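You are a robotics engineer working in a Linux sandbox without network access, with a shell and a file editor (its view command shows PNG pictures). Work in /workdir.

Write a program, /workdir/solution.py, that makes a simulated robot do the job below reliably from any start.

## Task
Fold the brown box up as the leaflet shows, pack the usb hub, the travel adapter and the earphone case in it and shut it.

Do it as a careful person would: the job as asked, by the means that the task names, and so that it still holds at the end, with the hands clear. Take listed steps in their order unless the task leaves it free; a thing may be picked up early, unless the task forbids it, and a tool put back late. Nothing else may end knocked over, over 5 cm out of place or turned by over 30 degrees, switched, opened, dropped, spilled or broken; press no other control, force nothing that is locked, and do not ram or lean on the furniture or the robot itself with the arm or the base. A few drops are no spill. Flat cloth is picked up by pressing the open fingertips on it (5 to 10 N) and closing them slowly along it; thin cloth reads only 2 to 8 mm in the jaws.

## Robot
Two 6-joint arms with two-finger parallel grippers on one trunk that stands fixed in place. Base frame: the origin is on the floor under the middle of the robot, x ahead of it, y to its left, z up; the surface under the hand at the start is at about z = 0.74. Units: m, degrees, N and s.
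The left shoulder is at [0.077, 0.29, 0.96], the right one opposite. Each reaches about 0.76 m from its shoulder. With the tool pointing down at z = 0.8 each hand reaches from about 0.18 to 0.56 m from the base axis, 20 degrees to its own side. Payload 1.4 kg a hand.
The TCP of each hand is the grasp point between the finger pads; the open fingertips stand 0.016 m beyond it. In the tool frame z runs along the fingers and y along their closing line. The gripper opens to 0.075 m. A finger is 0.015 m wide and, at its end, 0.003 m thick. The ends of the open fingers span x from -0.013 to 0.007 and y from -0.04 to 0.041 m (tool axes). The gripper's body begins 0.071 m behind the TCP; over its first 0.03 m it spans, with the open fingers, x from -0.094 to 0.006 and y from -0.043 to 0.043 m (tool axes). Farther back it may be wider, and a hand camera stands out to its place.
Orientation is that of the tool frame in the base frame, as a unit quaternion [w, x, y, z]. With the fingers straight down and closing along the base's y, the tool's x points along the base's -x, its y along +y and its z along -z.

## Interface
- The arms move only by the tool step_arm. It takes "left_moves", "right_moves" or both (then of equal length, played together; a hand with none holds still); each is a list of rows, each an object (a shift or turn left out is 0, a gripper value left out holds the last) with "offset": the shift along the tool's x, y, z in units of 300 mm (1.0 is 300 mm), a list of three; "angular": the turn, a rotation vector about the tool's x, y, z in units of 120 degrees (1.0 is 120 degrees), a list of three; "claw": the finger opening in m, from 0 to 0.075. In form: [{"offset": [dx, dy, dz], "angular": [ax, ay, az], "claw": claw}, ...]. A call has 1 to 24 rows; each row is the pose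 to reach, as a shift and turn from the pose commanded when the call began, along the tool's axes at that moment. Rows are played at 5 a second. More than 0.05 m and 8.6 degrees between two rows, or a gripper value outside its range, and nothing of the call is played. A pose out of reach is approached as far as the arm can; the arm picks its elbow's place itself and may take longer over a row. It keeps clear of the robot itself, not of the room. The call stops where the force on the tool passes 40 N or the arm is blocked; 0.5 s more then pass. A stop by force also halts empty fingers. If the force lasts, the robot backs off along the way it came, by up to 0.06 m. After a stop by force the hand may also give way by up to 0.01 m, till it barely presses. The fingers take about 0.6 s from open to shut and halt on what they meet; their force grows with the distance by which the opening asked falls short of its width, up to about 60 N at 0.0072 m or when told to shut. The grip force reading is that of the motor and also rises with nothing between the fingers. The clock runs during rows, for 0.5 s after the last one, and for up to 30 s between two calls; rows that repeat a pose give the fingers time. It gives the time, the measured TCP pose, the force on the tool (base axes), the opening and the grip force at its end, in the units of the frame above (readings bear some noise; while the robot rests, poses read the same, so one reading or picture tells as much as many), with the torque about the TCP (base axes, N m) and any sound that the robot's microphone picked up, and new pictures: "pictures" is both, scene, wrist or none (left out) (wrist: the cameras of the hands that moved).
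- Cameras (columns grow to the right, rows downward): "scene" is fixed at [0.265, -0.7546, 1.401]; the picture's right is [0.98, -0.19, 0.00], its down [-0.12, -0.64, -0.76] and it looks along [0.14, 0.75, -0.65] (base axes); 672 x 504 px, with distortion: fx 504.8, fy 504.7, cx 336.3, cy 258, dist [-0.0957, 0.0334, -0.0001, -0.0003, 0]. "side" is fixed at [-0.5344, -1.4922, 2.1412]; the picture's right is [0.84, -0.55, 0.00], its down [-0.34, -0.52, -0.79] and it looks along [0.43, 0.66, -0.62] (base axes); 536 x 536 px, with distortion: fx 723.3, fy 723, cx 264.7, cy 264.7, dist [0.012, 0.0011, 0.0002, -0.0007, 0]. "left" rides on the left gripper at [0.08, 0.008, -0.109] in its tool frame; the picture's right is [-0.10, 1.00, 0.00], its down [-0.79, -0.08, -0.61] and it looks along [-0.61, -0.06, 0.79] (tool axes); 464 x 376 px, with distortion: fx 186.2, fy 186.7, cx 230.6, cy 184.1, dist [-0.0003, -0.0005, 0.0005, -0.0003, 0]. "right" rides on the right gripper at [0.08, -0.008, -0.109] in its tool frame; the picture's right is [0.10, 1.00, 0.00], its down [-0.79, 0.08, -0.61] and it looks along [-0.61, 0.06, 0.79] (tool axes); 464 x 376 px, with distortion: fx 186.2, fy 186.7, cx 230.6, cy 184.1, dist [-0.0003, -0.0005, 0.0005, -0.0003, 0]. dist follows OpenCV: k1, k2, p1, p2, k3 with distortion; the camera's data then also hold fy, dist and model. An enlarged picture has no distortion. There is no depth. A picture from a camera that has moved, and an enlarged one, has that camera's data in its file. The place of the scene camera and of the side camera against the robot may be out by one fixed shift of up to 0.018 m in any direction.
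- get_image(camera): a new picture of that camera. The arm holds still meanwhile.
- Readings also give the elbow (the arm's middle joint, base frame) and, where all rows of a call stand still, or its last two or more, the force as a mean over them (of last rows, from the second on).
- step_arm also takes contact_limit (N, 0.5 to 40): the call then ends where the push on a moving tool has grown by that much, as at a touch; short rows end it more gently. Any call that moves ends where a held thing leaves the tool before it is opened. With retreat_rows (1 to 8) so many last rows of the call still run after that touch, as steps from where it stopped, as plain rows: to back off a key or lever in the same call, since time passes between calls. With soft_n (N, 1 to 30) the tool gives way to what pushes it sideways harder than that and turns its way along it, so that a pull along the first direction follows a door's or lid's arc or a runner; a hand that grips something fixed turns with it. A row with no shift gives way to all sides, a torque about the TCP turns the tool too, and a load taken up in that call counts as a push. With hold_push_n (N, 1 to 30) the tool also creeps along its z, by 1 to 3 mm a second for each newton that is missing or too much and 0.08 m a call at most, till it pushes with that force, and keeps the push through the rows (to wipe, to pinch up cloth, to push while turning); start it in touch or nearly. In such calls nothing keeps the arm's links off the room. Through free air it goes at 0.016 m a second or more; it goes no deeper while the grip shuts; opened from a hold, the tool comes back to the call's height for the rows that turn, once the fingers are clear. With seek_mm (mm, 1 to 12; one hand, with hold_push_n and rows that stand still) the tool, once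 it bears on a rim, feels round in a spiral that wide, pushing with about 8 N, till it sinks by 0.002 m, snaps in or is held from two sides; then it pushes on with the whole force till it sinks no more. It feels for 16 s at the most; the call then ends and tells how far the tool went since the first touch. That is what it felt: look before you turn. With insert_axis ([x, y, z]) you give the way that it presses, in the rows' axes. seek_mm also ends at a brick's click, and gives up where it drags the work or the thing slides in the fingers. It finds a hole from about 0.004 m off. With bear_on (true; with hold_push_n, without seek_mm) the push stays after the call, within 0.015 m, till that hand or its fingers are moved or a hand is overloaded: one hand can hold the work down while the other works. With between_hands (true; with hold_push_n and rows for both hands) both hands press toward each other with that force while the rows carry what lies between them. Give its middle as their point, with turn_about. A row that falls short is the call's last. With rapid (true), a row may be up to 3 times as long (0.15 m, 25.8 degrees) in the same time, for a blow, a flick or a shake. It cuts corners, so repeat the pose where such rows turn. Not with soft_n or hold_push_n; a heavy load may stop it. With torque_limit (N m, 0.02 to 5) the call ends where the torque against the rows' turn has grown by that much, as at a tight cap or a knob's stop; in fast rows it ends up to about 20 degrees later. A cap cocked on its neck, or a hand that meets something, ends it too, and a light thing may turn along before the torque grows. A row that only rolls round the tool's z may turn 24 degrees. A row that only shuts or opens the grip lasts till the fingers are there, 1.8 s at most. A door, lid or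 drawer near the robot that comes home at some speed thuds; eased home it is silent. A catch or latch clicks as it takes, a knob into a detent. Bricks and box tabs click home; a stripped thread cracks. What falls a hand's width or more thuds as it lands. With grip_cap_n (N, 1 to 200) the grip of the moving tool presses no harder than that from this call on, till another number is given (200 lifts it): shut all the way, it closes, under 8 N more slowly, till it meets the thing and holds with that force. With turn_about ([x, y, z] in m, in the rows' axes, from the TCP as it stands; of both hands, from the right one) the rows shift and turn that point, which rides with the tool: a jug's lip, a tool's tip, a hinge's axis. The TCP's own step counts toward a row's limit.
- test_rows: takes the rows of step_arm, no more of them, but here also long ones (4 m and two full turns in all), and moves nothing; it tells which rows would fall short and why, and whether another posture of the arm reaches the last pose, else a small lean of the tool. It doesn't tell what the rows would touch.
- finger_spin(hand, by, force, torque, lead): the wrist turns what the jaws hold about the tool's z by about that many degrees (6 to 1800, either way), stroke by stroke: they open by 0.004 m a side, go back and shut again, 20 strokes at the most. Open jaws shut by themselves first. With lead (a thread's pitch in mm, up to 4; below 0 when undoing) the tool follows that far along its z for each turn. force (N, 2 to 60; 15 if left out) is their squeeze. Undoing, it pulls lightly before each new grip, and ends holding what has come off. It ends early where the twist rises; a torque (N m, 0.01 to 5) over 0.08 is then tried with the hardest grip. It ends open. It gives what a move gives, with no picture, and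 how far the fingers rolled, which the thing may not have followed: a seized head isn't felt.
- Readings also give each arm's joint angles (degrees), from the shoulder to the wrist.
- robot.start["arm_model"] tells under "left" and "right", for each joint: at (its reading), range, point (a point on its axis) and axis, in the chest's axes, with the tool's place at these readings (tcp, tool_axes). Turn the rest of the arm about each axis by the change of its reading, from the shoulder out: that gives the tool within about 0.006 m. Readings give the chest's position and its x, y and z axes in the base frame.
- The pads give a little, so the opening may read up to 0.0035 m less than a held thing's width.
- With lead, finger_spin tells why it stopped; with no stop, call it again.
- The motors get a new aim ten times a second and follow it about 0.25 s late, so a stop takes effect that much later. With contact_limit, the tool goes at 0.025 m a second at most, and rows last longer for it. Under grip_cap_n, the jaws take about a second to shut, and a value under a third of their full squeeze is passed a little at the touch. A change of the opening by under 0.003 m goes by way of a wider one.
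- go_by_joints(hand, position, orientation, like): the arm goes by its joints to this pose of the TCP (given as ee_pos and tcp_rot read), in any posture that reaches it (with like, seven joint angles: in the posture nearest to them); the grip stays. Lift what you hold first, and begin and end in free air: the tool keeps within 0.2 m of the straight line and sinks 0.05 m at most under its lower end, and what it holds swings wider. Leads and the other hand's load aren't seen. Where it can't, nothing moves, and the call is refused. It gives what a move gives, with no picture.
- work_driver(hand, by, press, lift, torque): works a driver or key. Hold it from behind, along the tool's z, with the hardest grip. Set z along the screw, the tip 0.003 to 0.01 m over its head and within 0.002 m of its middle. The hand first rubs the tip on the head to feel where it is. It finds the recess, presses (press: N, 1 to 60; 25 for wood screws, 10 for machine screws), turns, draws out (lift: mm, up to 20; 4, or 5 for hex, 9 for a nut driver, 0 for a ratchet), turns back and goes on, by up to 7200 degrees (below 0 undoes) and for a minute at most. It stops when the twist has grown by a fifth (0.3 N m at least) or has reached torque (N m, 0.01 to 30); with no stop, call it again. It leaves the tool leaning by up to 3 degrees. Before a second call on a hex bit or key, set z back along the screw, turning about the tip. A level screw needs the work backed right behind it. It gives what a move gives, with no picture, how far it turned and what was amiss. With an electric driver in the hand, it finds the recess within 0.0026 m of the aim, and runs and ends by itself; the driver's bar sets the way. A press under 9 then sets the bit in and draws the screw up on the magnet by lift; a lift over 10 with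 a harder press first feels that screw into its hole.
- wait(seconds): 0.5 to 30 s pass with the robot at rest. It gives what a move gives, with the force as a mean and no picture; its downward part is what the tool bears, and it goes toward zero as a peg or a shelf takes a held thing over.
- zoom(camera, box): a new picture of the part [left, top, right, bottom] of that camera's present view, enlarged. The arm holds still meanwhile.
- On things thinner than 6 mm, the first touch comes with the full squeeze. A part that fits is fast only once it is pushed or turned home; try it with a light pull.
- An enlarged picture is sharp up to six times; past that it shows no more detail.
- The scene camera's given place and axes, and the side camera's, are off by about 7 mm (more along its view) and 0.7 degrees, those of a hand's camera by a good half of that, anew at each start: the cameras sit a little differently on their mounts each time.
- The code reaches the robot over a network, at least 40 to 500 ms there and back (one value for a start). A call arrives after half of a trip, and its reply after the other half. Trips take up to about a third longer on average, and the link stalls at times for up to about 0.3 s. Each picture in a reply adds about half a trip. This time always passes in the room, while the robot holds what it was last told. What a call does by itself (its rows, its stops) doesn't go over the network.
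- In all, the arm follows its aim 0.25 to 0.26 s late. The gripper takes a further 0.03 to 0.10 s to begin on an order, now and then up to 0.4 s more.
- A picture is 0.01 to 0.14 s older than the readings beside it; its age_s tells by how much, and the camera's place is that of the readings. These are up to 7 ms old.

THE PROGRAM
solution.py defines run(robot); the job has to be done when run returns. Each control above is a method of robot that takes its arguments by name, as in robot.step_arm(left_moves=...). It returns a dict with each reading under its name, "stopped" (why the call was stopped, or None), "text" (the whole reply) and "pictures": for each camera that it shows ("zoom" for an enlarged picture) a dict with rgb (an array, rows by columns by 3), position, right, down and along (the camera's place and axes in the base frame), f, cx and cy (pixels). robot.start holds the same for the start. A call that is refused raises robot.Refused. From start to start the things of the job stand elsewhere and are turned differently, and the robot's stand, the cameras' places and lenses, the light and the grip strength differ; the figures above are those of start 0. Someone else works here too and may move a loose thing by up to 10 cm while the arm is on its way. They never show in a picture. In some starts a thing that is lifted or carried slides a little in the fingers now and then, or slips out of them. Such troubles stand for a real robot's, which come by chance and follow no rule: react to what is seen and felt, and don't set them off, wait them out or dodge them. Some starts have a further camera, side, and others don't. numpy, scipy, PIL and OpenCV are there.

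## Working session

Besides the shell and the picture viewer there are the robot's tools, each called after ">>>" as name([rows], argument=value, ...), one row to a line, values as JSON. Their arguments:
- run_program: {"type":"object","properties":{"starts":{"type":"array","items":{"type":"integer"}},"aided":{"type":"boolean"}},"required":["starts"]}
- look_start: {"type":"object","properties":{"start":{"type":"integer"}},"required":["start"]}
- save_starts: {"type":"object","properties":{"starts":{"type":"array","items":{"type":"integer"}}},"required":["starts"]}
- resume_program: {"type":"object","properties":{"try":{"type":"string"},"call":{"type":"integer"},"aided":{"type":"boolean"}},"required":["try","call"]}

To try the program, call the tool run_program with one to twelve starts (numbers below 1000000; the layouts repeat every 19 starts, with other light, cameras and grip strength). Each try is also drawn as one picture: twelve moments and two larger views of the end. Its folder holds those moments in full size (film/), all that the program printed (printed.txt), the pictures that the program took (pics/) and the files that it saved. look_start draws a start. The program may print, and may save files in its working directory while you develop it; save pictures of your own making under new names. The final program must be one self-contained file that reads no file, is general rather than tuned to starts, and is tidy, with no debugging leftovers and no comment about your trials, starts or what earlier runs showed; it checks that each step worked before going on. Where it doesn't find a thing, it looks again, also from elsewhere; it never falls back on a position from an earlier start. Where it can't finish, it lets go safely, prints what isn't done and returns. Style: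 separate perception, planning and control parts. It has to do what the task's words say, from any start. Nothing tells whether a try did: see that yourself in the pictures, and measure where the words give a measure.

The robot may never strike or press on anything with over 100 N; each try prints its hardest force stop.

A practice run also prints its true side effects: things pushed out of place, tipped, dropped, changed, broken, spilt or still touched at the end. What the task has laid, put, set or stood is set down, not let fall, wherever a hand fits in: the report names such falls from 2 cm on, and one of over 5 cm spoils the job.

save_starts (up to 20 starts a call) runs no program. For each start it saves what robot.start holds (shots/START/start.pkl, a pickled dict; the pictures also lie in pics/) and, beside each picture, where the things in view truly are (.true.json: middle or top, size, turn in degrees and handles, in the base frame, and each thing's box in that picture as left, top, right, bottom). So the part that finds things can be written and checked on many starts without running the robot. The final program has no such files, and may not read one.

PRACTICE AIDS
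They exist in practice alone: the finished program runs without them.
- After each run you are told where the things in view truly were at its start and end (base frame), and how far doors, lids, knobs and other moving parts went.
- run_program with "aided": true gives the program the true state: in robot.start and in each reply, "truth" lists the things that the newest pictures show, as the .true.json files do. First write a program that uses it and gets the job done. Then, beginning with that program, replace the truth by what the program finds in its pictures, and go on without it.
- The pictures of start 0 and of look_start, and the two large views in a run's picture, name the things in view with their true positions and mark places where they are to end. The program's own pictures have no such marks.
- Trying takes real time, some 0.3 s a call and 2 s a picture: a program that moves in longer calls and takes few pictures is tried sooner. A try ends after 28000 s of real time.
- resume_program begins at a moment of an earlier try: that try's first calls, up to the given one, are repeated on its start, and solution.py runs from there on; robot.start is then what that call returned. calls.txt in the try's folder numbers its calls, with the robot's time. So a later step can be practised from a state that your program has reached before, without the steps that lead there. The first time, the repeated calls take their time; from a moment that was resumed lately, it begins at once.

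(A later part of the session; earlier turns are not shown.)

```bash
cd /workdir; cat src/d_plan.py src/e_arms.py
```

```text
# ---------------------------------------------------------------- planning

WORK_AREA = prism(both_halves([(150, 235), (150, -365)]), 0)[0]
PARKING_STRIP = prism(both_halves([(100, 345), (100, 235)]), 0)[0]
DRAWN_IN = vec(-0.035, 0, 0)
FRONT_FLAT = {"front wall": 0, "wall top": 0, "inner wall": 15}, 6
FRONT_SPRUNG = {"front wall": 48, "wall top": 20, "inner wall": 62}, 10
FRONT_LOCKED = {"front wall": 90, "wall top": 78, "inner wall": 101}, 2
LID_RAISED = {"back wall": 38, "lid": -3}, 8
LID_SPRUNG = {"back wall": 52, "lid": 45, "flap": 62}, 10
LID_AJAR = {"back wall": 85, "lid": 72, "flap": 65}, 8
LID_SHUT = {"back wall": 88, "lid": 92, "flap": 86}, 5
READY_TO_PACK = {**FRONT_LOCKED[0], **LID_RAISED[0], "flap": 62,
                 **{end + " " + part: 90 for end in END.values() for part in ("side", "front ear", "back ear", "wing")}}
SLOTS = {"usb hub": (0, -36), "earphone case": (-31, 26), "travel adapter": (35, 26)}

Grasp = namedtuple("Grasp", "hand pose width opening")
Transfer = namedtuple("Transfer", "grasp goal foot")


def look_pose(hand, x, y, z, yaw, lean):
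    """A fingertip pose of the left hand, or its mirror image for the right one."""
    return Pose(vec(x, SIDE[hand] * y, z), rz(SIDE[hand] * yaw) @ ry(-lean) @ DOWN)


SURVEY = [{h: look_pose(h, *view) for h, view in zip(HANDS, pair)} for pair in [
    ((0.30, 0.17, 0.95, 0, 0), (0.30, 0.17, 0.95, 0, 0)), ((0.43, 0.32, 0.92, 20, 22), (0.40, 0.03, 0.90, -70, 12)),
    ((0.43, 0.20, 0.91, 0, 25), (0.45, 0.12, 0.90, -15, 25)), ((0.45, 0.06, 0.90, -25, 25), (0.44, 0.28, 0.91, 0, 25)),
    ((0.38, 0.06, 0.89, -80, 12), (0.40, 0.36, 0.92, 30, 15)), ((0.38, 0.17, 0.89, 60, 0), (0.36, 0.20, 0.89, -110, 0)),
    ((0.32, 0.20, 0.89, -120, 0), (0.38, 0.17, 0.89, 60, 0))]]

# Places (box frame), leans about x and turns of both hands that are like those of the folding.
WORK_VIEWS = [(((100, 70, 75), 0, -90), ((90, -260, 75), 30, 90)), (((-50, 50, 75), -22, -90), ((-50, -250, 75), 0, 90)),
              (((85, 50, 75), -38, -90), ((0, -310, 70), 5, 0)), (((0, 60, 80), -50, 0), ((0, -230, 85), 45, 0)),
              (((0, 200, 75), -30, 0), ((85, -50, 75), 38, 90)), (((0, 160, 70), 0, 0), ((-30, -70, 80), 35, 90)),
              (((70, 120, 75), -20, 60), ((70, -120, 75), 20, -60)), (((-40, 110, 75), -25, 60), ((-40, -110, 75), 25, -60))]


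def heading(R):
    """The turn of a tool about the upright, in degrees from the one that has its camera toward the robot."""
    M = R @ DOWN
    return np.degrees(np.arctan2(M[1, 0] - M[0, 1], M[0, 0] + M[1, 1]))


def between(a, b, step=0.03):
    """Poses from a to b. The wrist turns the way that it can: never through the backward heading."""
    turn = heading(b.R) - heading(a.R)
    level = Pose(b.p, rz(-turn) @ b.R)
    n = 1 + int(max(np.linalg.norm(b.p - a.p) / step, abs(turn) / 7, a.gap(level)[1] / 7))
    return [Pose(a.toward(level, t).p, rz(turn * t) @ a.toward(level, t).R) for t in np.linspace(0, 1, n + 1)]


@cache
def gripper_points(opening):
    """Points on the outside of the hand, from the middle of the fingertips."""
    points = []
    for back in (0, 7, 14, 21, 28, 36, 45, 55, 70):
        low, high = np.interp(back, (0, 30, 42, 55), (-6.5, -38, -62, -104)), np.interp(back, (0, 55), (6.5, 11))
        thick = np.interp(back, (0, 15, 30, 50, 55), (2, 6, 10, 20, 26))
        points += [(x, k * (opening * 500 + y), -back) for x in np.linspace(low, high, int((high - low) / 9) + 2)
                   for y in (0, thick) for k in (-1, 1)]
    points += [(x, y, -83) for x in range(-100, 11, 10) for y in range(-50, 51, 10)]
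    points += [(x, y, -back) for x, back in ((35, 112), (50, 112), (65, 110), (80, 108), (95, 108), (110, 120))
               for y in (-24, -8, 8, 24)]
    points += [(38 * np.cos(a), 38 * np.sin(a), -back) for a in np.arange(0, 6.2, 0.4) for back in (120, 160, 200, 250)]
    return np.array(points) * MM


class Relief:
    """How high the things on the table stand, each taken to be wider by a margin."""

    def __init__(self, table, box, items, margin):
        self.table, heights = table, table.heights.copy()
        for name, pose in box.poses().items():
            if name:
                skin = pose(PANELS[name].skin)
                np.maximum.at(heights, table.cells(skin), (skin[:, 2] - TABLE_Z).astype(np.float32))
        for item in items:
            heights = np.maximum(heights, table.cover([item.block]) * np.float32(item.foot + item.size[2] * MM))
        size = 2 * round(margin / table.CELL) + 1
        self.heights = cv2.dilate(heights, cv2.getStructuringElement(cv2.MORPH_ELLIPSE, (size, size)))

    def room(self, points):
        return (points[:, 2] - TABLE_Z - self.heights[self.table.cells(points)]).min()

    def over(self, poses, points, gap):
        """These poses of a body, raised to one arch that keeps its points this far over everything."""
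        need = np.array([pose.p[2] + max(0, gap - self.room(pose(points))) for pose in poses])
        need = np.max([need, np.r_[need[1:], 0], np.r_[0, need[:-1]]], 0)
        arch = np.minimum(np.maximum.accumulate(need), np.maximum.accumulate(need[::-1])[::-1])
        return [Pose(np.r_[pose.p[:2], z], pose.R) for pose, z in zip(poses, arch)]


def choose_station(table):
    """Where to fold the box: square to the robot, with room for the hands and, beside it, for the items."""
    def cost(y):
        taken = [(table.cover([on_table(0.395, y, 0)(area)]) > table.free).sum() for area in (WORK_AREA, PARKING_STRIP)]
        return abs(y - 0.05) + 3e-4 * taken[0] + 5e-5 * taken[1]
    return vec(0.395, min(np.arange(0.02, 0.101, 0.005), key=cost), 0)


def keep_clear(table, box, station):
    """The part of the table that the blank passes over on its way to the station, and that the work there takes."""
    goal = np.r_[station + DRAWN_IN, box.state[3:]]
    swept = table.cover([s for t in np.linspace(0, 1, 12) for s in box.solids(box.state + (goal - box.state) * t)])
    return cv2.dilate(swept, np.ones((9, 9))) | table.cover([on_table(*station)(WORK_AREA)])


def is_packed(item, box):
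    corners = box.frame.inv()(item.block)
    return np.abs(corners[:, :2]).max() < 0.074 and np.abs(corners[:, :2].mean(0)).max() < 0.055


def carry(item, move, relief):
    """The fingertips' way with the item, as low as what stands between allows."""
    points = np.vstack([gripper_points(move.grasp.width), move.grasp.pose.inv()(item.sole)])
    ends = [frame * move.grasp.pose for frame in (item.frame, on_table(*move.goal, move.foot))]
    return relief.over(between(*ends, 0.02), points, 0.013) + ends[1:]


class Planner:
    """Chooses grasps, and places to put the items."""

    def __init__(self, models, table, items, station):
        self.models, self.table, self.items, self.ready = models, table, items, Box(*station)
        for crease, angle in READY_TO_PACK.items():
            self.ready.expect(crease, angle, 1)

    def outward(self, hand, point):
        return np.r_[point[:2] - self.models[hand].points[0][:2], 0]

    def leaning(self, hand, *points):
        """The tool down, leaning as far as it must to get at these points."""
        out = max((self.outward(hand, p) for p in points), key=np.linalg.norm)
        lean = np.clip((np.linalg.norm(out) - 0.42) / 0.25, 0, 0.7)
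        return rot(cross(unit(out), UP) * lean) @ DOWN

    def view(self, point, swing=0):
        """A hand and its pose to look at a point from, straight on or swung round it."""
        hand = "left" if point[1] > 0 else "right"
        out = self.outward(hand, point)
        way = rz(swing) @ unit(out)
        spot = np.r_[point[:2], TABLE_Z + 0.13] - 0.05 * way
        spot[:2] = np.clip(spot[:2], (0.3, -0.45), (0.5, 0.42))
        R = self.leaning(hand, spot + 0.04 * way) @ DOWN @ rz(np.degrees(np.arctan2(way[1], way[0]))) @ DOWN
        return hand, Pose(spot, R)

    def fits(self, hand, pose, points, relief):
        if np.linalg.norm(self.outward(hand, pose(vec(0, 0, -0.25)))) > 0.5:
            return False
        points, model = pose(points), self.models[hand]
        return (points[:, 0].min() > 0.19 and relief.room(points) > 0 and model.reaches(pose)
                and model.reaches(pose.shifted(0.05 * UP), 0.05))

    def grasps(self, item, relief, askew, hands):
        """The ways to take the item as it lies, the best ones first. Askew ones turn it as the jaws shut."""
        ways = [(lean / 20 + abs(twist) / 5 + abs(roll) / 3 + (gap < 20) + (turn % 180 > 0), turn, lean, twist, roll, gap)
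                for turn in ((0, 90, 180, 270) if item.size[0] < 55 else (0, 180)) for lean in (0, 10, 18, 25, 32, 39, 46)
                for twist in ((0, -12, 12, -24, 24) if askew else (0,)) for roll in ((0, -9, 9) if askew else (0,))
                for gap in (26, 17)]
        for _, turn, lean, twist, roll, gap in sorted(ways):
            width = item.size[0 if turn % 180 else 1]
            opening = min(75, width + gap + abs(twist))
            R = rz(turn + twist) @ ry(-lean) @ rx(roll) @ DOWN
            height = 4.5 + 6.5 * abs(R[2, 0]) + opening / 2 * abs(R[2, 1])
            pose = Pose((item.size[2] / 2 * UP + R[:, 2] * (height - item.size[2] / 2) / R[2, 2]) * MM, R)
            points = gripper_points(opening * MM)
            for hand in sorted(hands, key=lambda h: np.linalg.norm(self.outward(h, item.state))):
                if self.fits(hand, item.frame * pose, points, relief):
                    yield Grasp(hand, pose, width * MM, opening * MM)

    def transfers(self, item, box, goals, foot, askew=True, highest=0.11):
        """The grasps and goals (a function of the hand) that go together, the best ones first."""
        others = [i for i in self.items if i is not item]
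        whole, without, wide = (Relief(self.table, box, things, margin)
                                for things, margin in ((self.items, 0.005), (others, 0.005), (others, 0.01)))
        goals, tried = {h: goals(h) for h in HANDS}, {h: 0 for h in HANDS}
        for grasp in self.grasps(item, whole, askew, [h for h in HANDS if len(goals[h])]):
            hand, points = grasp.hand, gripper_points(grasp.width + 0.012)
            tried[hand] += 1
            fitting = (g for g in goals[hand] if self.fits(hand, on_table(*g, foot) * grasp.pose, points, without))
            for goal in islice(fitting, 3 if tried[hand] < 16 else 0):
                move = Transfer(grasp, goal, foot)
                if all(p.p[2] < TABLE_Z + highest and self.models[hand].reaches(p, 0.05)
                       for p in carry(item, move, wide)[::2]):
                    yield move

    def first(self, item, moves, then):
        """The first of some moves after which there is a next one."""
        state, foot = item.state, item.foot
        for move in islice(moves, 10):
            item.state, item.foot = move.goal, move.foot
            onward = then()
            item.state, item.foot = state, foot
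            if onward:
                return move
        return None

    def packing(self, item, box, highest=0.11):
        """A move of the item into the box: to its slot, or where there is room if that is taken."""
        relief = Relief(self.table, box, [i for i in self.items if i is not item], 0.005)
        spots = sorted(((x, y) for x in range(-43, 44, 4) for y in range(-42, 43, 4)),
                       key=lambda s: np.linalg.norm(vec(*s) - SLOTS[item.name]))
        for near in (spots[:13], spots[::3]):
            goals = [np.r_[box.frame(vec(x, y, 0) * MM)[:2], box.state[2] + turn] for x, y in near
                     for turn in (0, 180, 90, 270)[:4 if item.size[0] < 55 or len(near) > 13 else 2]]
            goals = [g for g in goals if relief.room(on_table(*g, 0.005)(item.sole)) > 0
                     and np.abs(box.frame.inv()(on_table(*g)(item.sole))).max() < 0.0665]
            if goals:
                return next(self.transfers(item, box, lambda hand: goals, 0.003, False, highest), None)
        return None

    def bare_places(self, item, blocked, least_y):
        """For each hand, the places for the item on the bare table outside the blocked part, the handiest first."""
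        table = self.table
        taken = blocked | cv2.dilate(table.cover([i.block for i in self.items if i is not item]), np.ones((21, 21)))
        room = cv2.distanceTransform((table.free > taken).view(np.uint8), cv2.DIST_L2, 3) * table.CELL
        places = np.array([(x, y, 0) for x in np.arange(0.27, 0.63, 0.01) for y in np.arange(least_y, 0.5, 0.01)])
        places = places[room[table.cells(places)] > 0.02]
        turns = range(0, 360, 20)
        spots = np.vstack([places + (0, 0, turn) for turn in turns])
        slack = np.concatenate([room[table.cells(places[:, None] + item.sole @ rz(turn).T)].min(1) for turn in turns])
        spots, slack = spots[slack > 0.006], slack[slack > 0.006]

        def goals(hand):
            out = spots[:, :2] - self.models[hand].points[0][:2]
            far = np.linalg.norm(out, axis=1)
            across = np.abs(np.sin(np.radians(spots[:, 2]) - np.arctan2(out[:, 1], out[:, 0])))
            cost = (np.maximum(far - 0.44, 0) + np.maximum(0.3 - far, 0) - 3 * np.minimum(slack, 0.02) + 0.05 * across
                    + 0.1 * np.linalg.norm(spots[:, :2] - item.state[:2], axis=1))
            order = np.argsort(cost)
            order = order[far[order] < 0.56]
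            return spots[np.r_[order[:40], order[40:1200:13]]]
        return goals

    def stowing(self, item, box, blocked):
        """A move of the item to a place beyond the front wall, from where the way into the box is short and low."""
        moves = self.transfers(item, box, self.bare_places(item, blocked, 0.1), 0.0)
        return self.first(item, moves, lambda: self.packing(item, self.ready))

    def handing_over(self, item, box, blocked):
        """A move of the item to a place between the hands, from where it can be stowed."""
        relief = Relief(self.table, box, [i for i in self.items if i is not item], 0.02)
        spots = [vec(x, y, turn) for x in np.arange(0.36, 0.53, 0.02) for y in np.arange(-0.1, 0.13, 0.02)
                 for turn in (0, 180, 90, 270)]
        spots = [s for s in spots if relief.room(on_table(*s, 0.005)(item.sole)) > 0
                 and np.abs(box.frame.inv()(on_table(*s).p)).max() > 0.08]
        spots.sort(key=lambda s: max(np.linalg.norm(self.outward(h, s)) for h in HANDS) + abs(s[0] - 0.46))
        if not len(self.bare_places(item, blocked, 0.1)("left")):
            return None
        moves = self.transfers(item, box, lambda hand: spots, 0.003)
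        return self.first(item, moves, lambda: self.stowing(item, box, blocked))

    def clearing(self, item, box, blocked):
        """A move of the item to any place outside the blocked part."""
        return next(self.transfers(item, box, self.bare_places(item, blocked, -0.5), 0.0), None)


class Crease:
    """A crease in the box frame (mm): a point of it, the way out along its flat panel, that panel's length and width."""

    def __init__(self, name, point, out, length, width, normal=UP):
        self.name, self.point, self.out, self.normal = name, vec(*point), vec(*out), vec(*normal)
        self.length, self.width, self.axis = length, width, cross(out, normal)

    def turn(self, angle):
        return rot(self.axis * np.radians(angle))

    def along(self, angle):
        return self.turn(angle) @ self.out

    def face(self, angle):
        return self.turn(angle) @ self.normal

    def moment(self, angle):
        return crease_moment(self.width, angle)


def crease_moment(width, angle):
    """What a crease of this width takes (N mm) to be folded to this angle; past the first degrees it yields."""
    return 1.1 * width * np.radians(np.interp(angle, (0, 8, 21, 45, 90, 137, 180), (0, 8, 15, 27, 46, 60, 70)))


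KEPT = 0.64


def sprung(angle):
    """Where a crease springs back to from this angle."""
    return KEPT * (angle - 13)


def lid_point(wall, lid, along, depth=0, x=0):
    """A point of the lid, or that far off its inner face, at these angles of back wall and lid (box frame, mm)."""
    w, t = np.radians([wall, wall + lid])
    return vec(x, -86.5 - 51 * np.cos(w) - along * np.cos(t) + depth * np.sin(t),
               1.5 + 51 * np.sin(w) + along * np.sin(t) + depth * np.cos(t))
# ---------------------------------------------------------------- control

FREE = np.zeros(6)


def wrench(force, lever=(0, 0, 0)):
    """A force that acts at a lever from the middle of the fingertips."""
    return np.r_[force, cross(lever, force)]


class Trouble(Exception):
    """A step did not work."""


class Arms:
    """Moves both arms along paths of true fingertip poses, making up for the joints' friction."""

    LAG_UP = np.radians([0.60, 1.40, 1.10, 1.35, 1.35, 1.02])
    LAG_DOWN = np.radians([0.65, 1.70, 1.25, 1.45, 1.25, 1.02])
    PLAY = np.radians(0.15)
    STIFFNESS = vec(80, 80, 80, 10, 10, 10)

    def __init__(self, robot):
        self.robot, self.reply, self.clicks = robot, robot.start, 0
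        chest = np.round(robot.start["chest position"], 3)
        self.model = {h: ArmModel(robot.start["arm_model"][h], chest) for h in HANDS}
        self.command = {h: self.motors(h) for h in HANDS}
        self.goal = dict(self.command)
        self.force = {h: FREE for h in HANDS}

    def motors(self, hand):
        r, m = self.reply, self.model[hand]
        read = Pose(r[hand + "_ee_pos"], from_quat(r[hand + "_tcp_rot"]))
        return m.solve(read, np.radians(np.array(r[hand + "_joint angles"])[JOINTS]), m.read_tcp)[0]

    def links(self, hand):
        """The joints' angles behind the gears' play."""
        q = self.motors(hand)
        return q - self.PLAY * np.clip((self.command[hand] - q) / (0.6 * self.LAG_UP), -1, 1)

    def tip(self, hand):
        return self.model[hand].tip(self.links(hand))

    def aim(self, hand):
        return self.model[hand].tip(self.goal[hand])

    def width(self, hand):
        return self.reply[hand + "_width"]

    def take(self, reply):
        self.reply = reply
        self.clicks += sum(line.count("click") for line in reply["text"].split("\n") if line.startswith("heard"))
        return reply

    def anchor(self):
        """Make the commanded poses known ones: those at which the hands stand."""
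        for _ in range(3):
            stops = []
            for h in HANDS:
                q = self.motors(h)
                tcp = self.model[h].read_tcp(q)
                self.command[h], self.goal[h], self.force[h] = q, q, FREE
                try:
                    reply = self.robot.go_by_joints(hand=h, position=tcp.p.tolist(), orientation=to_quat(tcp.R))
                except self.robot.Refused:
                    continue
                stops.append(self.take(reply)["stopped"])
            if not any(stops):
                return

    def strain(self, hand, q, force):
        """How far the command has to lead the joints for the fingertips to exert this force and torque."""
        tcp, points, axes = self.model[hand].chain(q)
        return (np.cross(axes, tcp(TIP.p) - points) @ force[:3] + axes @ force[3:]) / self.STIFFNESS

    def firmest(self, hand):
        """The hardest push down that the soft joints give here before the arm counts as blocked."""
        q, model = self.goal[hand], self.model[hand]
        return 0.103 / model.read_tcp(q).gap(model.read_tcp(q + self.strain(hand, q, wrench(-UP))))[0]

    def commands(self, hand, path, forces, touching):
        at = self.goal[hand] if touching else self.links(hand)
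        load = self.strain(hand, self.goal[hand], self.force[hand])
        command, out = self.command[hand] - load, []
        for q, force in zip(path, forces):
            moves = np.abs(q - at) > np.radians(0.12)
            lag = np.where(q > at, self.LAG_UP, -self.LAG_DOWN)
            if not out:
                out.append(np.where(moves, at + 0.85 * lag, command) + load)
            command, at = np.where(moves, q + lag, command), np.where(moves, q, at)
            out.append(command + self.strain(hand, q, force))
        return out

    def spaced(self, targets):
        """Rows that lead from the present command through these ones, in steps that the arms accept."""
        rows = [{h: self.command[h] for h in targets[0]}]
        for b in targets:
            a = rows[-1]
            gaps = [self.model[h].read_tcp(a[h]).gap(self.model[h].read_tcp(b[h])) for h in b]
            n = int(max(max(d / 0.044, t / 7.8) for d, t in gaps)) + 1
            rows += [{h: a[h] + (b[h] - a[h]) * (k + 1) / n for h in b} for k in range(n)]
        return rows[1:]

    def send(self, targets, claw=None, carrying=False, **options):
        """Send joint commands as rows. A stop makes both hands forget their command, so both are set anew."""
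        claw, rows = claw or {}, self.spaced(targets)
        while rows:
            part, moves = rows[:24], {}
            for h in part[0]:
                back = self.model[h].read_tcp(self.command[h]).inv()
                steps = [back * self.model[h].read_tcp(row[h]) for row in part]
                moves[h + "_moves"] = [{"offset": (s.p / 0.3).tolist(),
                                        "angular": (np.degrees(rotvec(s.R)) / 120).tolist(),
                                        **({"claw": claw[h]} if h in claw else {})} for s in steps]
            reply = self.take(self.robot.step_arm(**moves, **options))
            self.command.update(part[-1])
            if not reply["stopped"] and "out of reach" not in reply["text"]:
                rows = rows[24:]
                continue
            before, goal, force = dict(self.command), dict(self.goal), dict(self.force)
            self.anchor()
            if carrying or "left the tool" not in (reply["stopped"] or ""):
                raise Trouble(reply["stopped"] or "a pose is out of reach")
            row = re.search(r"row (\d+)", reply["stopped"] + reply["text"])
            rest = rows[min(int(row[1]) if row else len(part), len(rows)) - 1:]
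            rows, self.goal, self.force = self.spaced([{**before, **r} for r in rest]), goal, force

    def play(self, paths, forces, rest=1, touching=(), **options):
        """Run joint paths, one row a point."""
        todo = {h: self.commands(h, path, forces[h], h in touching or self.force[h].any()) for h, path in paths.items()}
        self.send([{h: c[min(i, len(c) - 1)] for h, c in todo.items()}
                   for i in range(max(map(len, todo.values())) + rest)], **options)
        for h in paths:
            self.goal[h], self.force[h] = paths[h][-1], forces[h][-1]

    def follow(self, ways, step=0.02, turn=6.0, slack=0.005, **options):
        """Move fingertips through lists of poses, each alone or with the force to exert there.

        The lists of two hands are played in step."""
        ways = {h: [p if isinstance(p, tuple) else (p, FREE) for p in (w if isinstance(w, list) else [w])]
                for h, w in ways.items()}
        count = max(map(len, ways.values()))
        ways = {h: [(self.aim(h), self.force[h])] + w + [w[-1]] * (count - len(w)) for h, w in ways.items()}
        paths, forces = {h: [self.goal[h]] for h in ways}, {h: [] for h in ways}
        for i in range(count):
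            legs = {h: w[i] + w[i + 1] for h, w in ways.items()}
            n = 1 + int(max(max(a.gap(b)[0] / step, a.gap(b)[1] / turn, np.linalg.norm(g - f) / 3)
                            for a, f, b, g in legs.values()))
            for h, (a, f, b, g) in legs.items():
                for t in np.arange(1, n + 1) / n:
                    q, miss = self.model[h].solve(a.toward(b, t), paths[h][-1], margin=0.05)
                    if miss > slack:
                        raise Trouble("a pose is out of the %s arm's reach" % h)
                    paths[h].append(q)
                    forces[h].append(f + (g - f) * t)
        self.play({h: p[1:] for h, p in paths.items()}, forces, **options)

    def settle(self, hand, within=0.0012, tries=3, **options):
        """Take out what friction has left of the last free move."""
        for _ in range(tries):
            if self.tip(hand).gap(self.aim(hand))[0] < within:
                return
            miss = np.clip(self.goal[hand] - self.links(hand), -0.02, 0.02)
            lag = np.where(miss > 0, self.LAG_UP, -self.LAG_DOWN)
            ahead = self.command[hand] - self.links(hand)
            command = np.where(ahead * np.sign(miss) > 0.6 * np.abs(lag), self.command[hand] + miss,
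                               self.goal[hand] + 0.9 * lag)
            command = np.where(np.abs(miss) > np.radians(0.12), command, self.command[hand])
            self.send([{hand: (self.command[hand] + command) / 2}, {hand: command}, {hand: command}], **options)

    def grip(self, hand, width, rows=4, **options):
        self.send([{hand: self.command[hand]}] * rows, claw={hand: width}, **options)

    def wait(self, seconds):
        self.take(self.robot.wait(seconds=seconds))
```

```bash
cd /workdir; cat src/f_work.py src/h_job.py
```

```text
class Worker:
    """Looks at the things and moves them about. Places in the box frame are in mm."""

    def __init__(self, robot):
        self.robot, self.arms, self.table = robot, Arms(robot), TableMap()
        self.items, self.box, self.station, self.planner = [Item(*spec) for spec in ITEMS], None, None, None
        self.calibration = Calibration(self.arms.model)
        for hand, model in self.arms.model.items():
            shot = robot.start["pictures"][hand]
            camera = Pose(shot["position"], nearest_rotation(np.c_[shot["right"], shot["down"], shot["along"]]))
            model.mount = model.read_tcp(self.arms.motors(hand)).inv() * camera

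    # free moves

    def pose(self, point, R):
        return self.box.frame * Pose(vec(*point) * MM, R)

    def push(self, force, lever=(0, 0, 0)):
        R = self.box.frame.R
        return wrench(R @ vec(*force), R @ vec(*lever) * MM)

    def finger(self, hand, toward=(0, 0, 0)):
        """Where the fingertips are, or the one on that side."""
        tip = self.box.frame.inv() * self.arms.tip(hand)
        return tip.p / MM + tip.R[:, 1] * np.sign(tip.R[:, 1] @ toward) * self.arms.width(hand) * 500

    def route(self, hand, goal, claw):
        relief = Relief(self.table, self.box, self.items, 0.015)
        points = gripper_points(max(claw, self.arms.width(hand)))
        return relief.over(between(self.arms.aim(hand), goal, 0.036), points, 0.022)

    def travel(self, goals, claw=0.0):
        """Take hands straight up, over all that is in the way, and down to their goals."""
        arms, ways = self.arms, {h: self.route(h, goal, claw) for h, goal in goals.items()}
        low = {h: arms.aim(h) for h in goals if ways[h][0].p[2] > arms.aim(h).p[2] + 0.012}
        if low:
            arms.follow({h: [p, p.shifted(0.006 * UP), ways[h][0]] for h, p in low.items()}, 0.03, slack=0.02, rest=0)
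        arms.follow({h: way[1:] for h, way in ways.items()}, 0.042, 7.5, slack=0.03, rest=2,
                    claw={h: claw for h in goals}, grip_cap_n=200)
        high = {h: goal for h, goal in goals.items() if arms.aim(h).gap(goal)[0] > 0.001}
        if high:
            arms.follow(high, rest=2)

    def stand_by(self, *hands):
        """Take these hands out of the other's way."""
        goals = {h: look_pose(h, 0.3, 0.3, 0.93, 0, 0) for h in hands}
        goals = {h: goal for h, goal in goals.items() if self.arms.aim(h).gap(goal)[0] > 0.02}
        if goals:
            self.travel(goals)

    def let_go(self):
        """Stop pressing, open the jaws a little and lift both hands clear."""
        arms = self.arms
        arms.anchor()
        for hand in HANDS:
            if arms.width(hand) > 0.001 and arms.reply[hand + "_gripper_force"] > 2:
                arms.grip(hand, min(0.075, arms.width(hand) + 0.014), grip_cap_n=200)
            tip = arms.aim(hand)
            if tip.p[2] < TABLE_Z + 0.12:
                arms.follow({hand: tip.shifted(-0.03 * tip.R[:, 2])}, slack=0.03)
        if self.planner:
            for hand in HANDS:
                self.stand_by(hand)

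    def hold(self, hand, point, R, force=18):
        """Pin the card down with the shut fingers."""
        point = vec(*point)
        self.travel({hand: self.pose(point + 9 * UP, R)})
        force = min(force, self.arms.firmest(hand))
        self.arms.follow({hand: [self.pose(point, R), (self.pose(point - UP, R), self.push(-force * UP))]}, 0.005)

    # looking

    def picture(self, hand):
        shot = self.robot.get_image(camera=hand)["pictures"][hand]
        return Picture(shot, hand, self.arms.links(hand), self.arms.width(hand), self.arms.model[hand])

    def floor(self, x, y):
        """The height that a thing at this place stands on."""
        poses, spot = self.box.poses(), self.table.cells(vec(x, y))
        flat = [poses[n](p.corners) for n, p in PANELS.items() if poses[n].R[2, 2] > 0.99]
        return 0.003 * self.table.cover(flat)[spot]

    def survey(self):
        """Look the table over: learn the arms' errors, and where the blank, the items and the bare table are."""
        self.arms.anchor()
        pictures, place = [], None
        for offset in (vec(0, 0, 0), vec(-0.03, 0, 0.03), vec(0, 0, -0.03)):
            fresh = []
            for views in SURVEY:
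                self.arms.follow({h: between(self.arms.aim(h), view.shifted(offset), 0.04)[1:] for h, view in views.items()},
                                 0.042, 7.5, slack=0.03, claw={h: 0.0 for h in HANDS}, rest=3)
                fresh += [self.picture(h) for h in HANDS]
            pictures, place = fresh, self.calibration.learn(fresh)
            if place is not None:
                self.box = Box(*place)
                if all([find_item(item, pictures, self.floor) for item in self.items]):
                    break
        else:
            raise Trouble("the blank or an item isn't to be seen")
        for picture in pictures:
            self.table.add(picture, [self.box] + self.items)
        self.table.finish([self.box] + self.items)
        self.station = choose_station(self.table)
        self.planner = Planner(self.arms.model, self.table, self.items, self.station)

    def refine(self):
        """Learn the arms' errors once more, in postures like those of the work."""
        pictures = []
        for views in WORK_VIEWS:
            self.travel({h: self.pose(p, rx(lean) @ rz(turn) @ DOWN) for h, (p, lean, turn) in zip(HANDS, views)})
            pictures += [self.picture(h) for h in HANDS]
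        place = self.calibration.learn(pictures, self.box.state[:3])
        if place is not None:
            self.box = Box(*place)

    def look(self, hand):
        """Measure the box from where this hand is, or failing that from higher up."""
        self.box.loosen(0.006, 2.0)
        if track_box(self.box, self.picture(hand)):
            return
        start, claw = self.arms.aim(hand), round(self.arms.width(hand), 3)
        for height in (0.16, 0.21):
            self.travel({hand: look_pose(hand, 0.37, 0.2, TABLE_Z + height, -50, 8)})
            if track_box(self.box, self.picture(hand)):
                self.travel({hand: start}, max(claw, 0.0))
                return self.box.loosen(0.002, 1.0)
        raise Trouble("the box isn't to be seen")

    def look_from(self, hand, point, R, claw=0.0):
        self.travel({hand: self.pose(point, R)}, claw)
        self.look(hand)

    def find(self, item):
        """Look for an item round where it was last, then all over the table."""
        views = [self.planner.view(item.state, swing) for swing in (0, 50, -50)]
        views += [(h, pair[h]) for pair in SURVEY[:5] for h in HANDS]
        pictures = []
        for hand, pose in views:
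            self.stand_by(OTHER[hand])
            self.travel({hand: pose})
            pictures = pictures[-2:] + [self.picture(hand)]
            if len(pictures) > 1 and find_item(item, pictures, self.floor):
                return
        raise Trouble("the %s isn't to be seen" % item.name)

    # moving things

    def move_item(self, item, move):
        """Carry out a transfer. Wherever the item is afterwards, it has been seen there."""
        arms, (hand, grasp, width, opening) = self.arms, move.grasp
        self.stand_by(OTHER[hand])
        planned = item.frame
        self.travel({hand: (planned * grasp).shifted(0.05 * UP)}, opening)
        if not confirm_item(item, [self.picture(hand)]):
            return self.find(item)
        shift, turn = planned.gap(item.frame)
        if shift > 0.01 or turn > 15:
            return
        try:
            arms.follow({hand: [(item.frame * grasp).shifted(0.035 * UP), item.frame * grasp]}, 0.012)
            arms.settle(hand, 0.002, 2)
            arms.grip(hand, 0.0, rows=7, grip_cap_n=30)
            if not width - 0.007 < arms.width(hand) < width + 0.011:
                raise Trouble("the grasp missed")
            way = carry(item, move, Relief(self.table, self.box, [i for i in self.items if i is not item], 0.01))
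            above = way[-1].shifted(0.012 * UP)
            arms.follow({hand: way[:-1] + [above]}, 0.022, 7.5, slack=0.01, carrying=True)
            arms.settle(hand, 0.002, 1, carrying=True)
            arms.follow({hand: [way[-1], (way[-1].shifted(-0.001 * UP), wrench(-1.5 * UP))]}, 0.005, carrying=True)
            item.state, item.foot = move.goal, self.floor(*move.goal[:2])
            arms.grip(hand, min(0.075, arms.width(hand) + 0.013), grip_cap_n=200)
            arms.follow({hand: [way[-1], way[-1].shifted(0.055 * UP)]}, slack=0.01, rest=2)
            if confirm_item(item, [self.picture(hand)]):
                return
        except Trouble:
            item.state = np.r_[arms.tip(hand).p[:2], item.state[2]]
            self.let_go()
        self.find(item)

    def drag(self, goal):
        """Two fingertips, pressed on the card, take the box along to the goal."""
        arms, start, down = self.arms, self.box.state[:3].copy(), 9
        frames = [on_table(*(start + (goal - start) * t)) for t in np.linspace(0, 1, 5)]
        lines = {"left": (10,) if self.box.angle("front wall") > 20 else (10, 60, 110), "right": (-180, -220, -270)}
        tracks, R = {}, {}
        for h in HANDS:
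            tracks[h] = min(([f(vec(0, y, 2) * MM) for f in frames] for y in lines[h]),
                            key=lambda track: max(np.linalg.norm(self.planner.outward(h, p)) for p in track))
            R[h] = self.planner.leaning(h, *tracks[h])
        self.travel({h: Pose(tracks[h][0] + 0.01 * UP, R[h]) for h in HANDS})
        arms.follow({h: [Pose(tracks[h][0] + MM * UP, R[h]), (Pose(tracks[h][0], R[h]), wrench(-down * UP))]
                     for h in HANDS}, 0.005)
        ways = {}
        for h, track in tracks.items():
            off, way = (arms.tip(h).p - track[0]) * (1, 1, 0), track[-1] - track[0]
            pull = wrench(0.45 * down * way / max(0.01, np.linalg.norm(way)) - down * UP)
            ways[h] = [(Pose(p + off, R[h]), pull) for p in track] + [(Pose(track[-1] + off, R[h]), wrench(-down * UP))]
        arms.follow(ways, 0.012)
        self.box.state[:3] = goal
        self.box.loosen(0.008, 3.0)
        lifted = {h: Pose(arms.tip(h).p, R[h]) for h in HANDS}
        arms.follow({h: [p, p.shifted(0.085 * UP)] for h, p in lifted.items()}, slack=0.02, rest=2)
        self.look("left")

    def place_box(self, goal, within=(0.01, 0.015, 4)):
        """See that the box lies at the goal, give or take so much."""
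        for _ in range(5):
            if (np.abs(self.box.state[:3] - goal) < within).all():
                return
            self.drag(goal)
        raise Trouble("the box can't be put straight")
# ---------------------------------------------------------------- the job

class Job(Folder):
    """The steps of the leaflet and the packing; each is checked, and tried again if it hasn't worked."""

    def attempt(self, action, tries=3):
        for left in range(tries - 1, -1, -1):
            try:
                return action()
            except Trouble:
                if not left:
                    raise
                self.let_go()

    def stow_items(self):
        """Put the items out of the blank's way and, as far as there is room, where they are handy for the packing."""
        plan = self.planner
        for _ in range(16):
            blocked = keep_clear(self.table, self.box, self.station)
            in_way = [i for i in self.items if (self.table.cover([i.block]) & blocked).any()]
            todo = in_way + [i for i in self.items if i not in in_way and not plan.packing(i, plan.ready)]
            moves = ((item, way(item, self.box, blocked)) for way, items in
                     ((plan.stowing, todo), (plan.handing_over, todo), (plan.clearing, in_way)) for item in items)
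            item, move = next((pair for pair in moves if pair[1]), (None, None))
            if not move:
                break
            self.move_item(item, move)
        if in_way:
            raise Trouble("the %s can't be put aside" % in_way[0].name)

    def make_room(self):
        """Clear the place where the box is to be folded, and draw the blank there."""
        self.stow_items()
        self.stand_by("right")
        self.look_from("left", (0, 60, 110), self.planner.leaning("left", self.box.frame(vec(0, 0.06, 0))))
        self.place_box(self.station + DRAWN_IN)
        self.stow_items()

    def start_inner_wall(self):
        """Lift the end of the front wall off the table, for a finger to get under it later."""
        self.prise("left", Crease("inner wall", (0, 144.5, 1.5), (0, 1, 0), 47.8, 156), DOWN, 11)

    def raise_side(self, k):
        crease = Crease(END[k] + " side", (k * 81.5, 40, 1.5), (k, 0, 0), 50, 167)
        self.place_box(self.station + DRAWN_IN * (k > 0))
        self.prise("left", crease, rz(-90) @ DOWN, 17, 3 if k < 0 else -1)
        for end in ("front", "back"):
            self.box.expect("%s %s ear" % (END[k], end), -5, 4)
        self.fold("left", crease, ry(8 * k) @ rx(-22) @ rz(-90) @ DOWN, 84.5, 149,
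                  ((-k * 50, -55, 3), rx(35) @ rz(90 + 20 * k) @ DOWN), (k * 25, 45, 85))

    def fold_ear(self, k, hand):
        name = "%s %s ear" % (END[k], "front" if hand == "left" else "back")
        self.stand_by(*HANDS)
        self.clamp(OTHER[hand], k)
        self.swing_ear(hand, k, name, 143 if hand == "left" else 153)
        self.arms.follow({OTHER[hand]: self.arms.aim(OTHER[hand])}, rest=0)
        self.arms.grip(OTHER[hand], 0.03, rows=3, grip_cap_n=200)
        self.stand_by(OTHER[hand])
        self.look_from(hand, (k * 10, SIDE[hand] * 70, 90), rx(-15 * SIDE[hand]) @ rz(-60 * SIDE[hand]) @ DOWN)
        if self.box.angle(name) < 50:
            raise Trouble("the %s isn't folded in" % name)
        self.box.expect(name, 87, 3)

    def lock_front(self):
        self.stand_by("right")
        self.look_from("left", (0, 170, 95), rx(-25) @ DOWN)
        self.place_box(self.station, (0.014, 0.02, 5))
        self.hold("right", (0, -56, 3), rx(35) @ rz(90) @ DOWN)
        self.arms.clicks = 0
        self.roll_wall()
        self.click_wall()
        if not self.arms.clicks:
            raise Trouble("the tabs haven't clicked")
        self.box.either(FRONT_LOCKED, FRONT_SPRUNG)
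        self.look("left")
        if self.box.angle("front wall") < 80:
            raise Trouble("the front wall doesn't hold")

    def fold_lid_part(self, k):
        """The near wing (-1), the flap (0) or the far wing (1)."""
        self.place_box(self.station, (0.012, 0.02, 5))
        holder = ((0, -190, 3), rx(-42) @ DOWN, 20)
        if k:
            crease = Crease(END[k] + " wing", (k * 77.2, -250, 1.5), (k, 0, 0), 41.6, 147)
            self.prise("right", crease, rz(90) @ DOWN, 17, 3 if k < 0 else -1)
            crease.point[1] = -260
            self.fold("right", crease, ry(8 * k) @ rx(30) @ rz(90) @ DOWN, 87, 149, holder, (k * 30, -270, 80))
        else:
            crease = Crease("flap", (0, -300.7, 1.5), (0, -1, 0), 40.3, 143)
            self.prise("right", crease, DOWN, 17)
            self.fold("right", crease, rx(10) @ DOWN, 56, 107, holder, (0, -275, 80))

    def raise_back_wall(self):
        for _ in range(3):
            self.stand_by("right")
            self.look_from("left", (0, 10, 150), rx(-30) @ rz(-80) @ DOWN)
            if self.box.angle("back wall") > 25:
                return
            self.stand_by("left")
            self.place_box(self.station, (0.012, 0.02, 5))
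            self.raise_back()
        raise Trouble("the back wall doesn't come up")

    def pack(self):
        plan = self.planner
        for _ in range(14):
            todo = [i for i in self.items if not is_packed(i, self.box)]
            if not todo:
                return
            blocked = cv2.dilate(self.table.cover(self.box.solids()), np.ones((33, 33)))
            ways = (plan.packing, partial(plan.packing, highest=0.2), partial(plan.stowing, blocked=blocked),
                    partial(plan.clearing, blocked=blocked))
            moves = ((item, way(item, self.box)) for way in ways for item in todo)
            item, move = next((pair for pair in moves if pair[1]), (None, None))
            if not move:
                raise Trouble("there is no way to take the " + todo[0].name)
            self.move_item(item, move)
        raise Trouble("the items don't stay in the box")

    def shut(self):
        for _ in range(3):
            self.stand_by("right")
            self.look_from("left", (0, 60, 170), rx(-20) @ rz(-60) @ DOWN)
            if self.box.angle("back wall") + self.box.angle("lid") > 174:
                return
            self.close_lid()
            self.arms.wait(3)
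        raise Trouble("the lid doesn't stay shut")

    def steps(self):
        steps = [("find the things", self.survey), ("make room", self.make_room), ("measure the blank", self.refine),
                 ("start the inner wall", self.start_inner_wall)]
        steps += [("raise the %s side" % END[k], partial(self.raise_side, k)) for k in (1, -1)]
        steps += [("fold in a %s ear" % END[k], partial(self.fold_ear, k, h)) for k in (1, -1) for h in HANDS]
        steps += [("lock the front wall", self.lock_front)]
        steps += [("fold the " + (END[k] + " wing" if k else "flap"), partial(self.fold_lid_part, k)) for k in (0, -1, 1)]
        return steps + [("raise the back wall", self.raise_back_wall), ("pack the items", self.pack),
                        ("shut the lid", self.shut), ("take the hands away", partial(self.stand_by, *HANDS))]


def run(robot):
    job = Job(robot)
    steps = job.steps()
    for i, (_, step) in enumerate(steps):
        try:
            job.attempt(step)
        except (Trouble, robot.Refused) as trouble:
            print("Not done: %s (%s)." % (", ".join(name for name, _ in steps[i:]), trouble))
            with suppress(Trouble, robot.Refused):
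                job.let_go()
            return
    print("The box is folded, packed and shut.")
```

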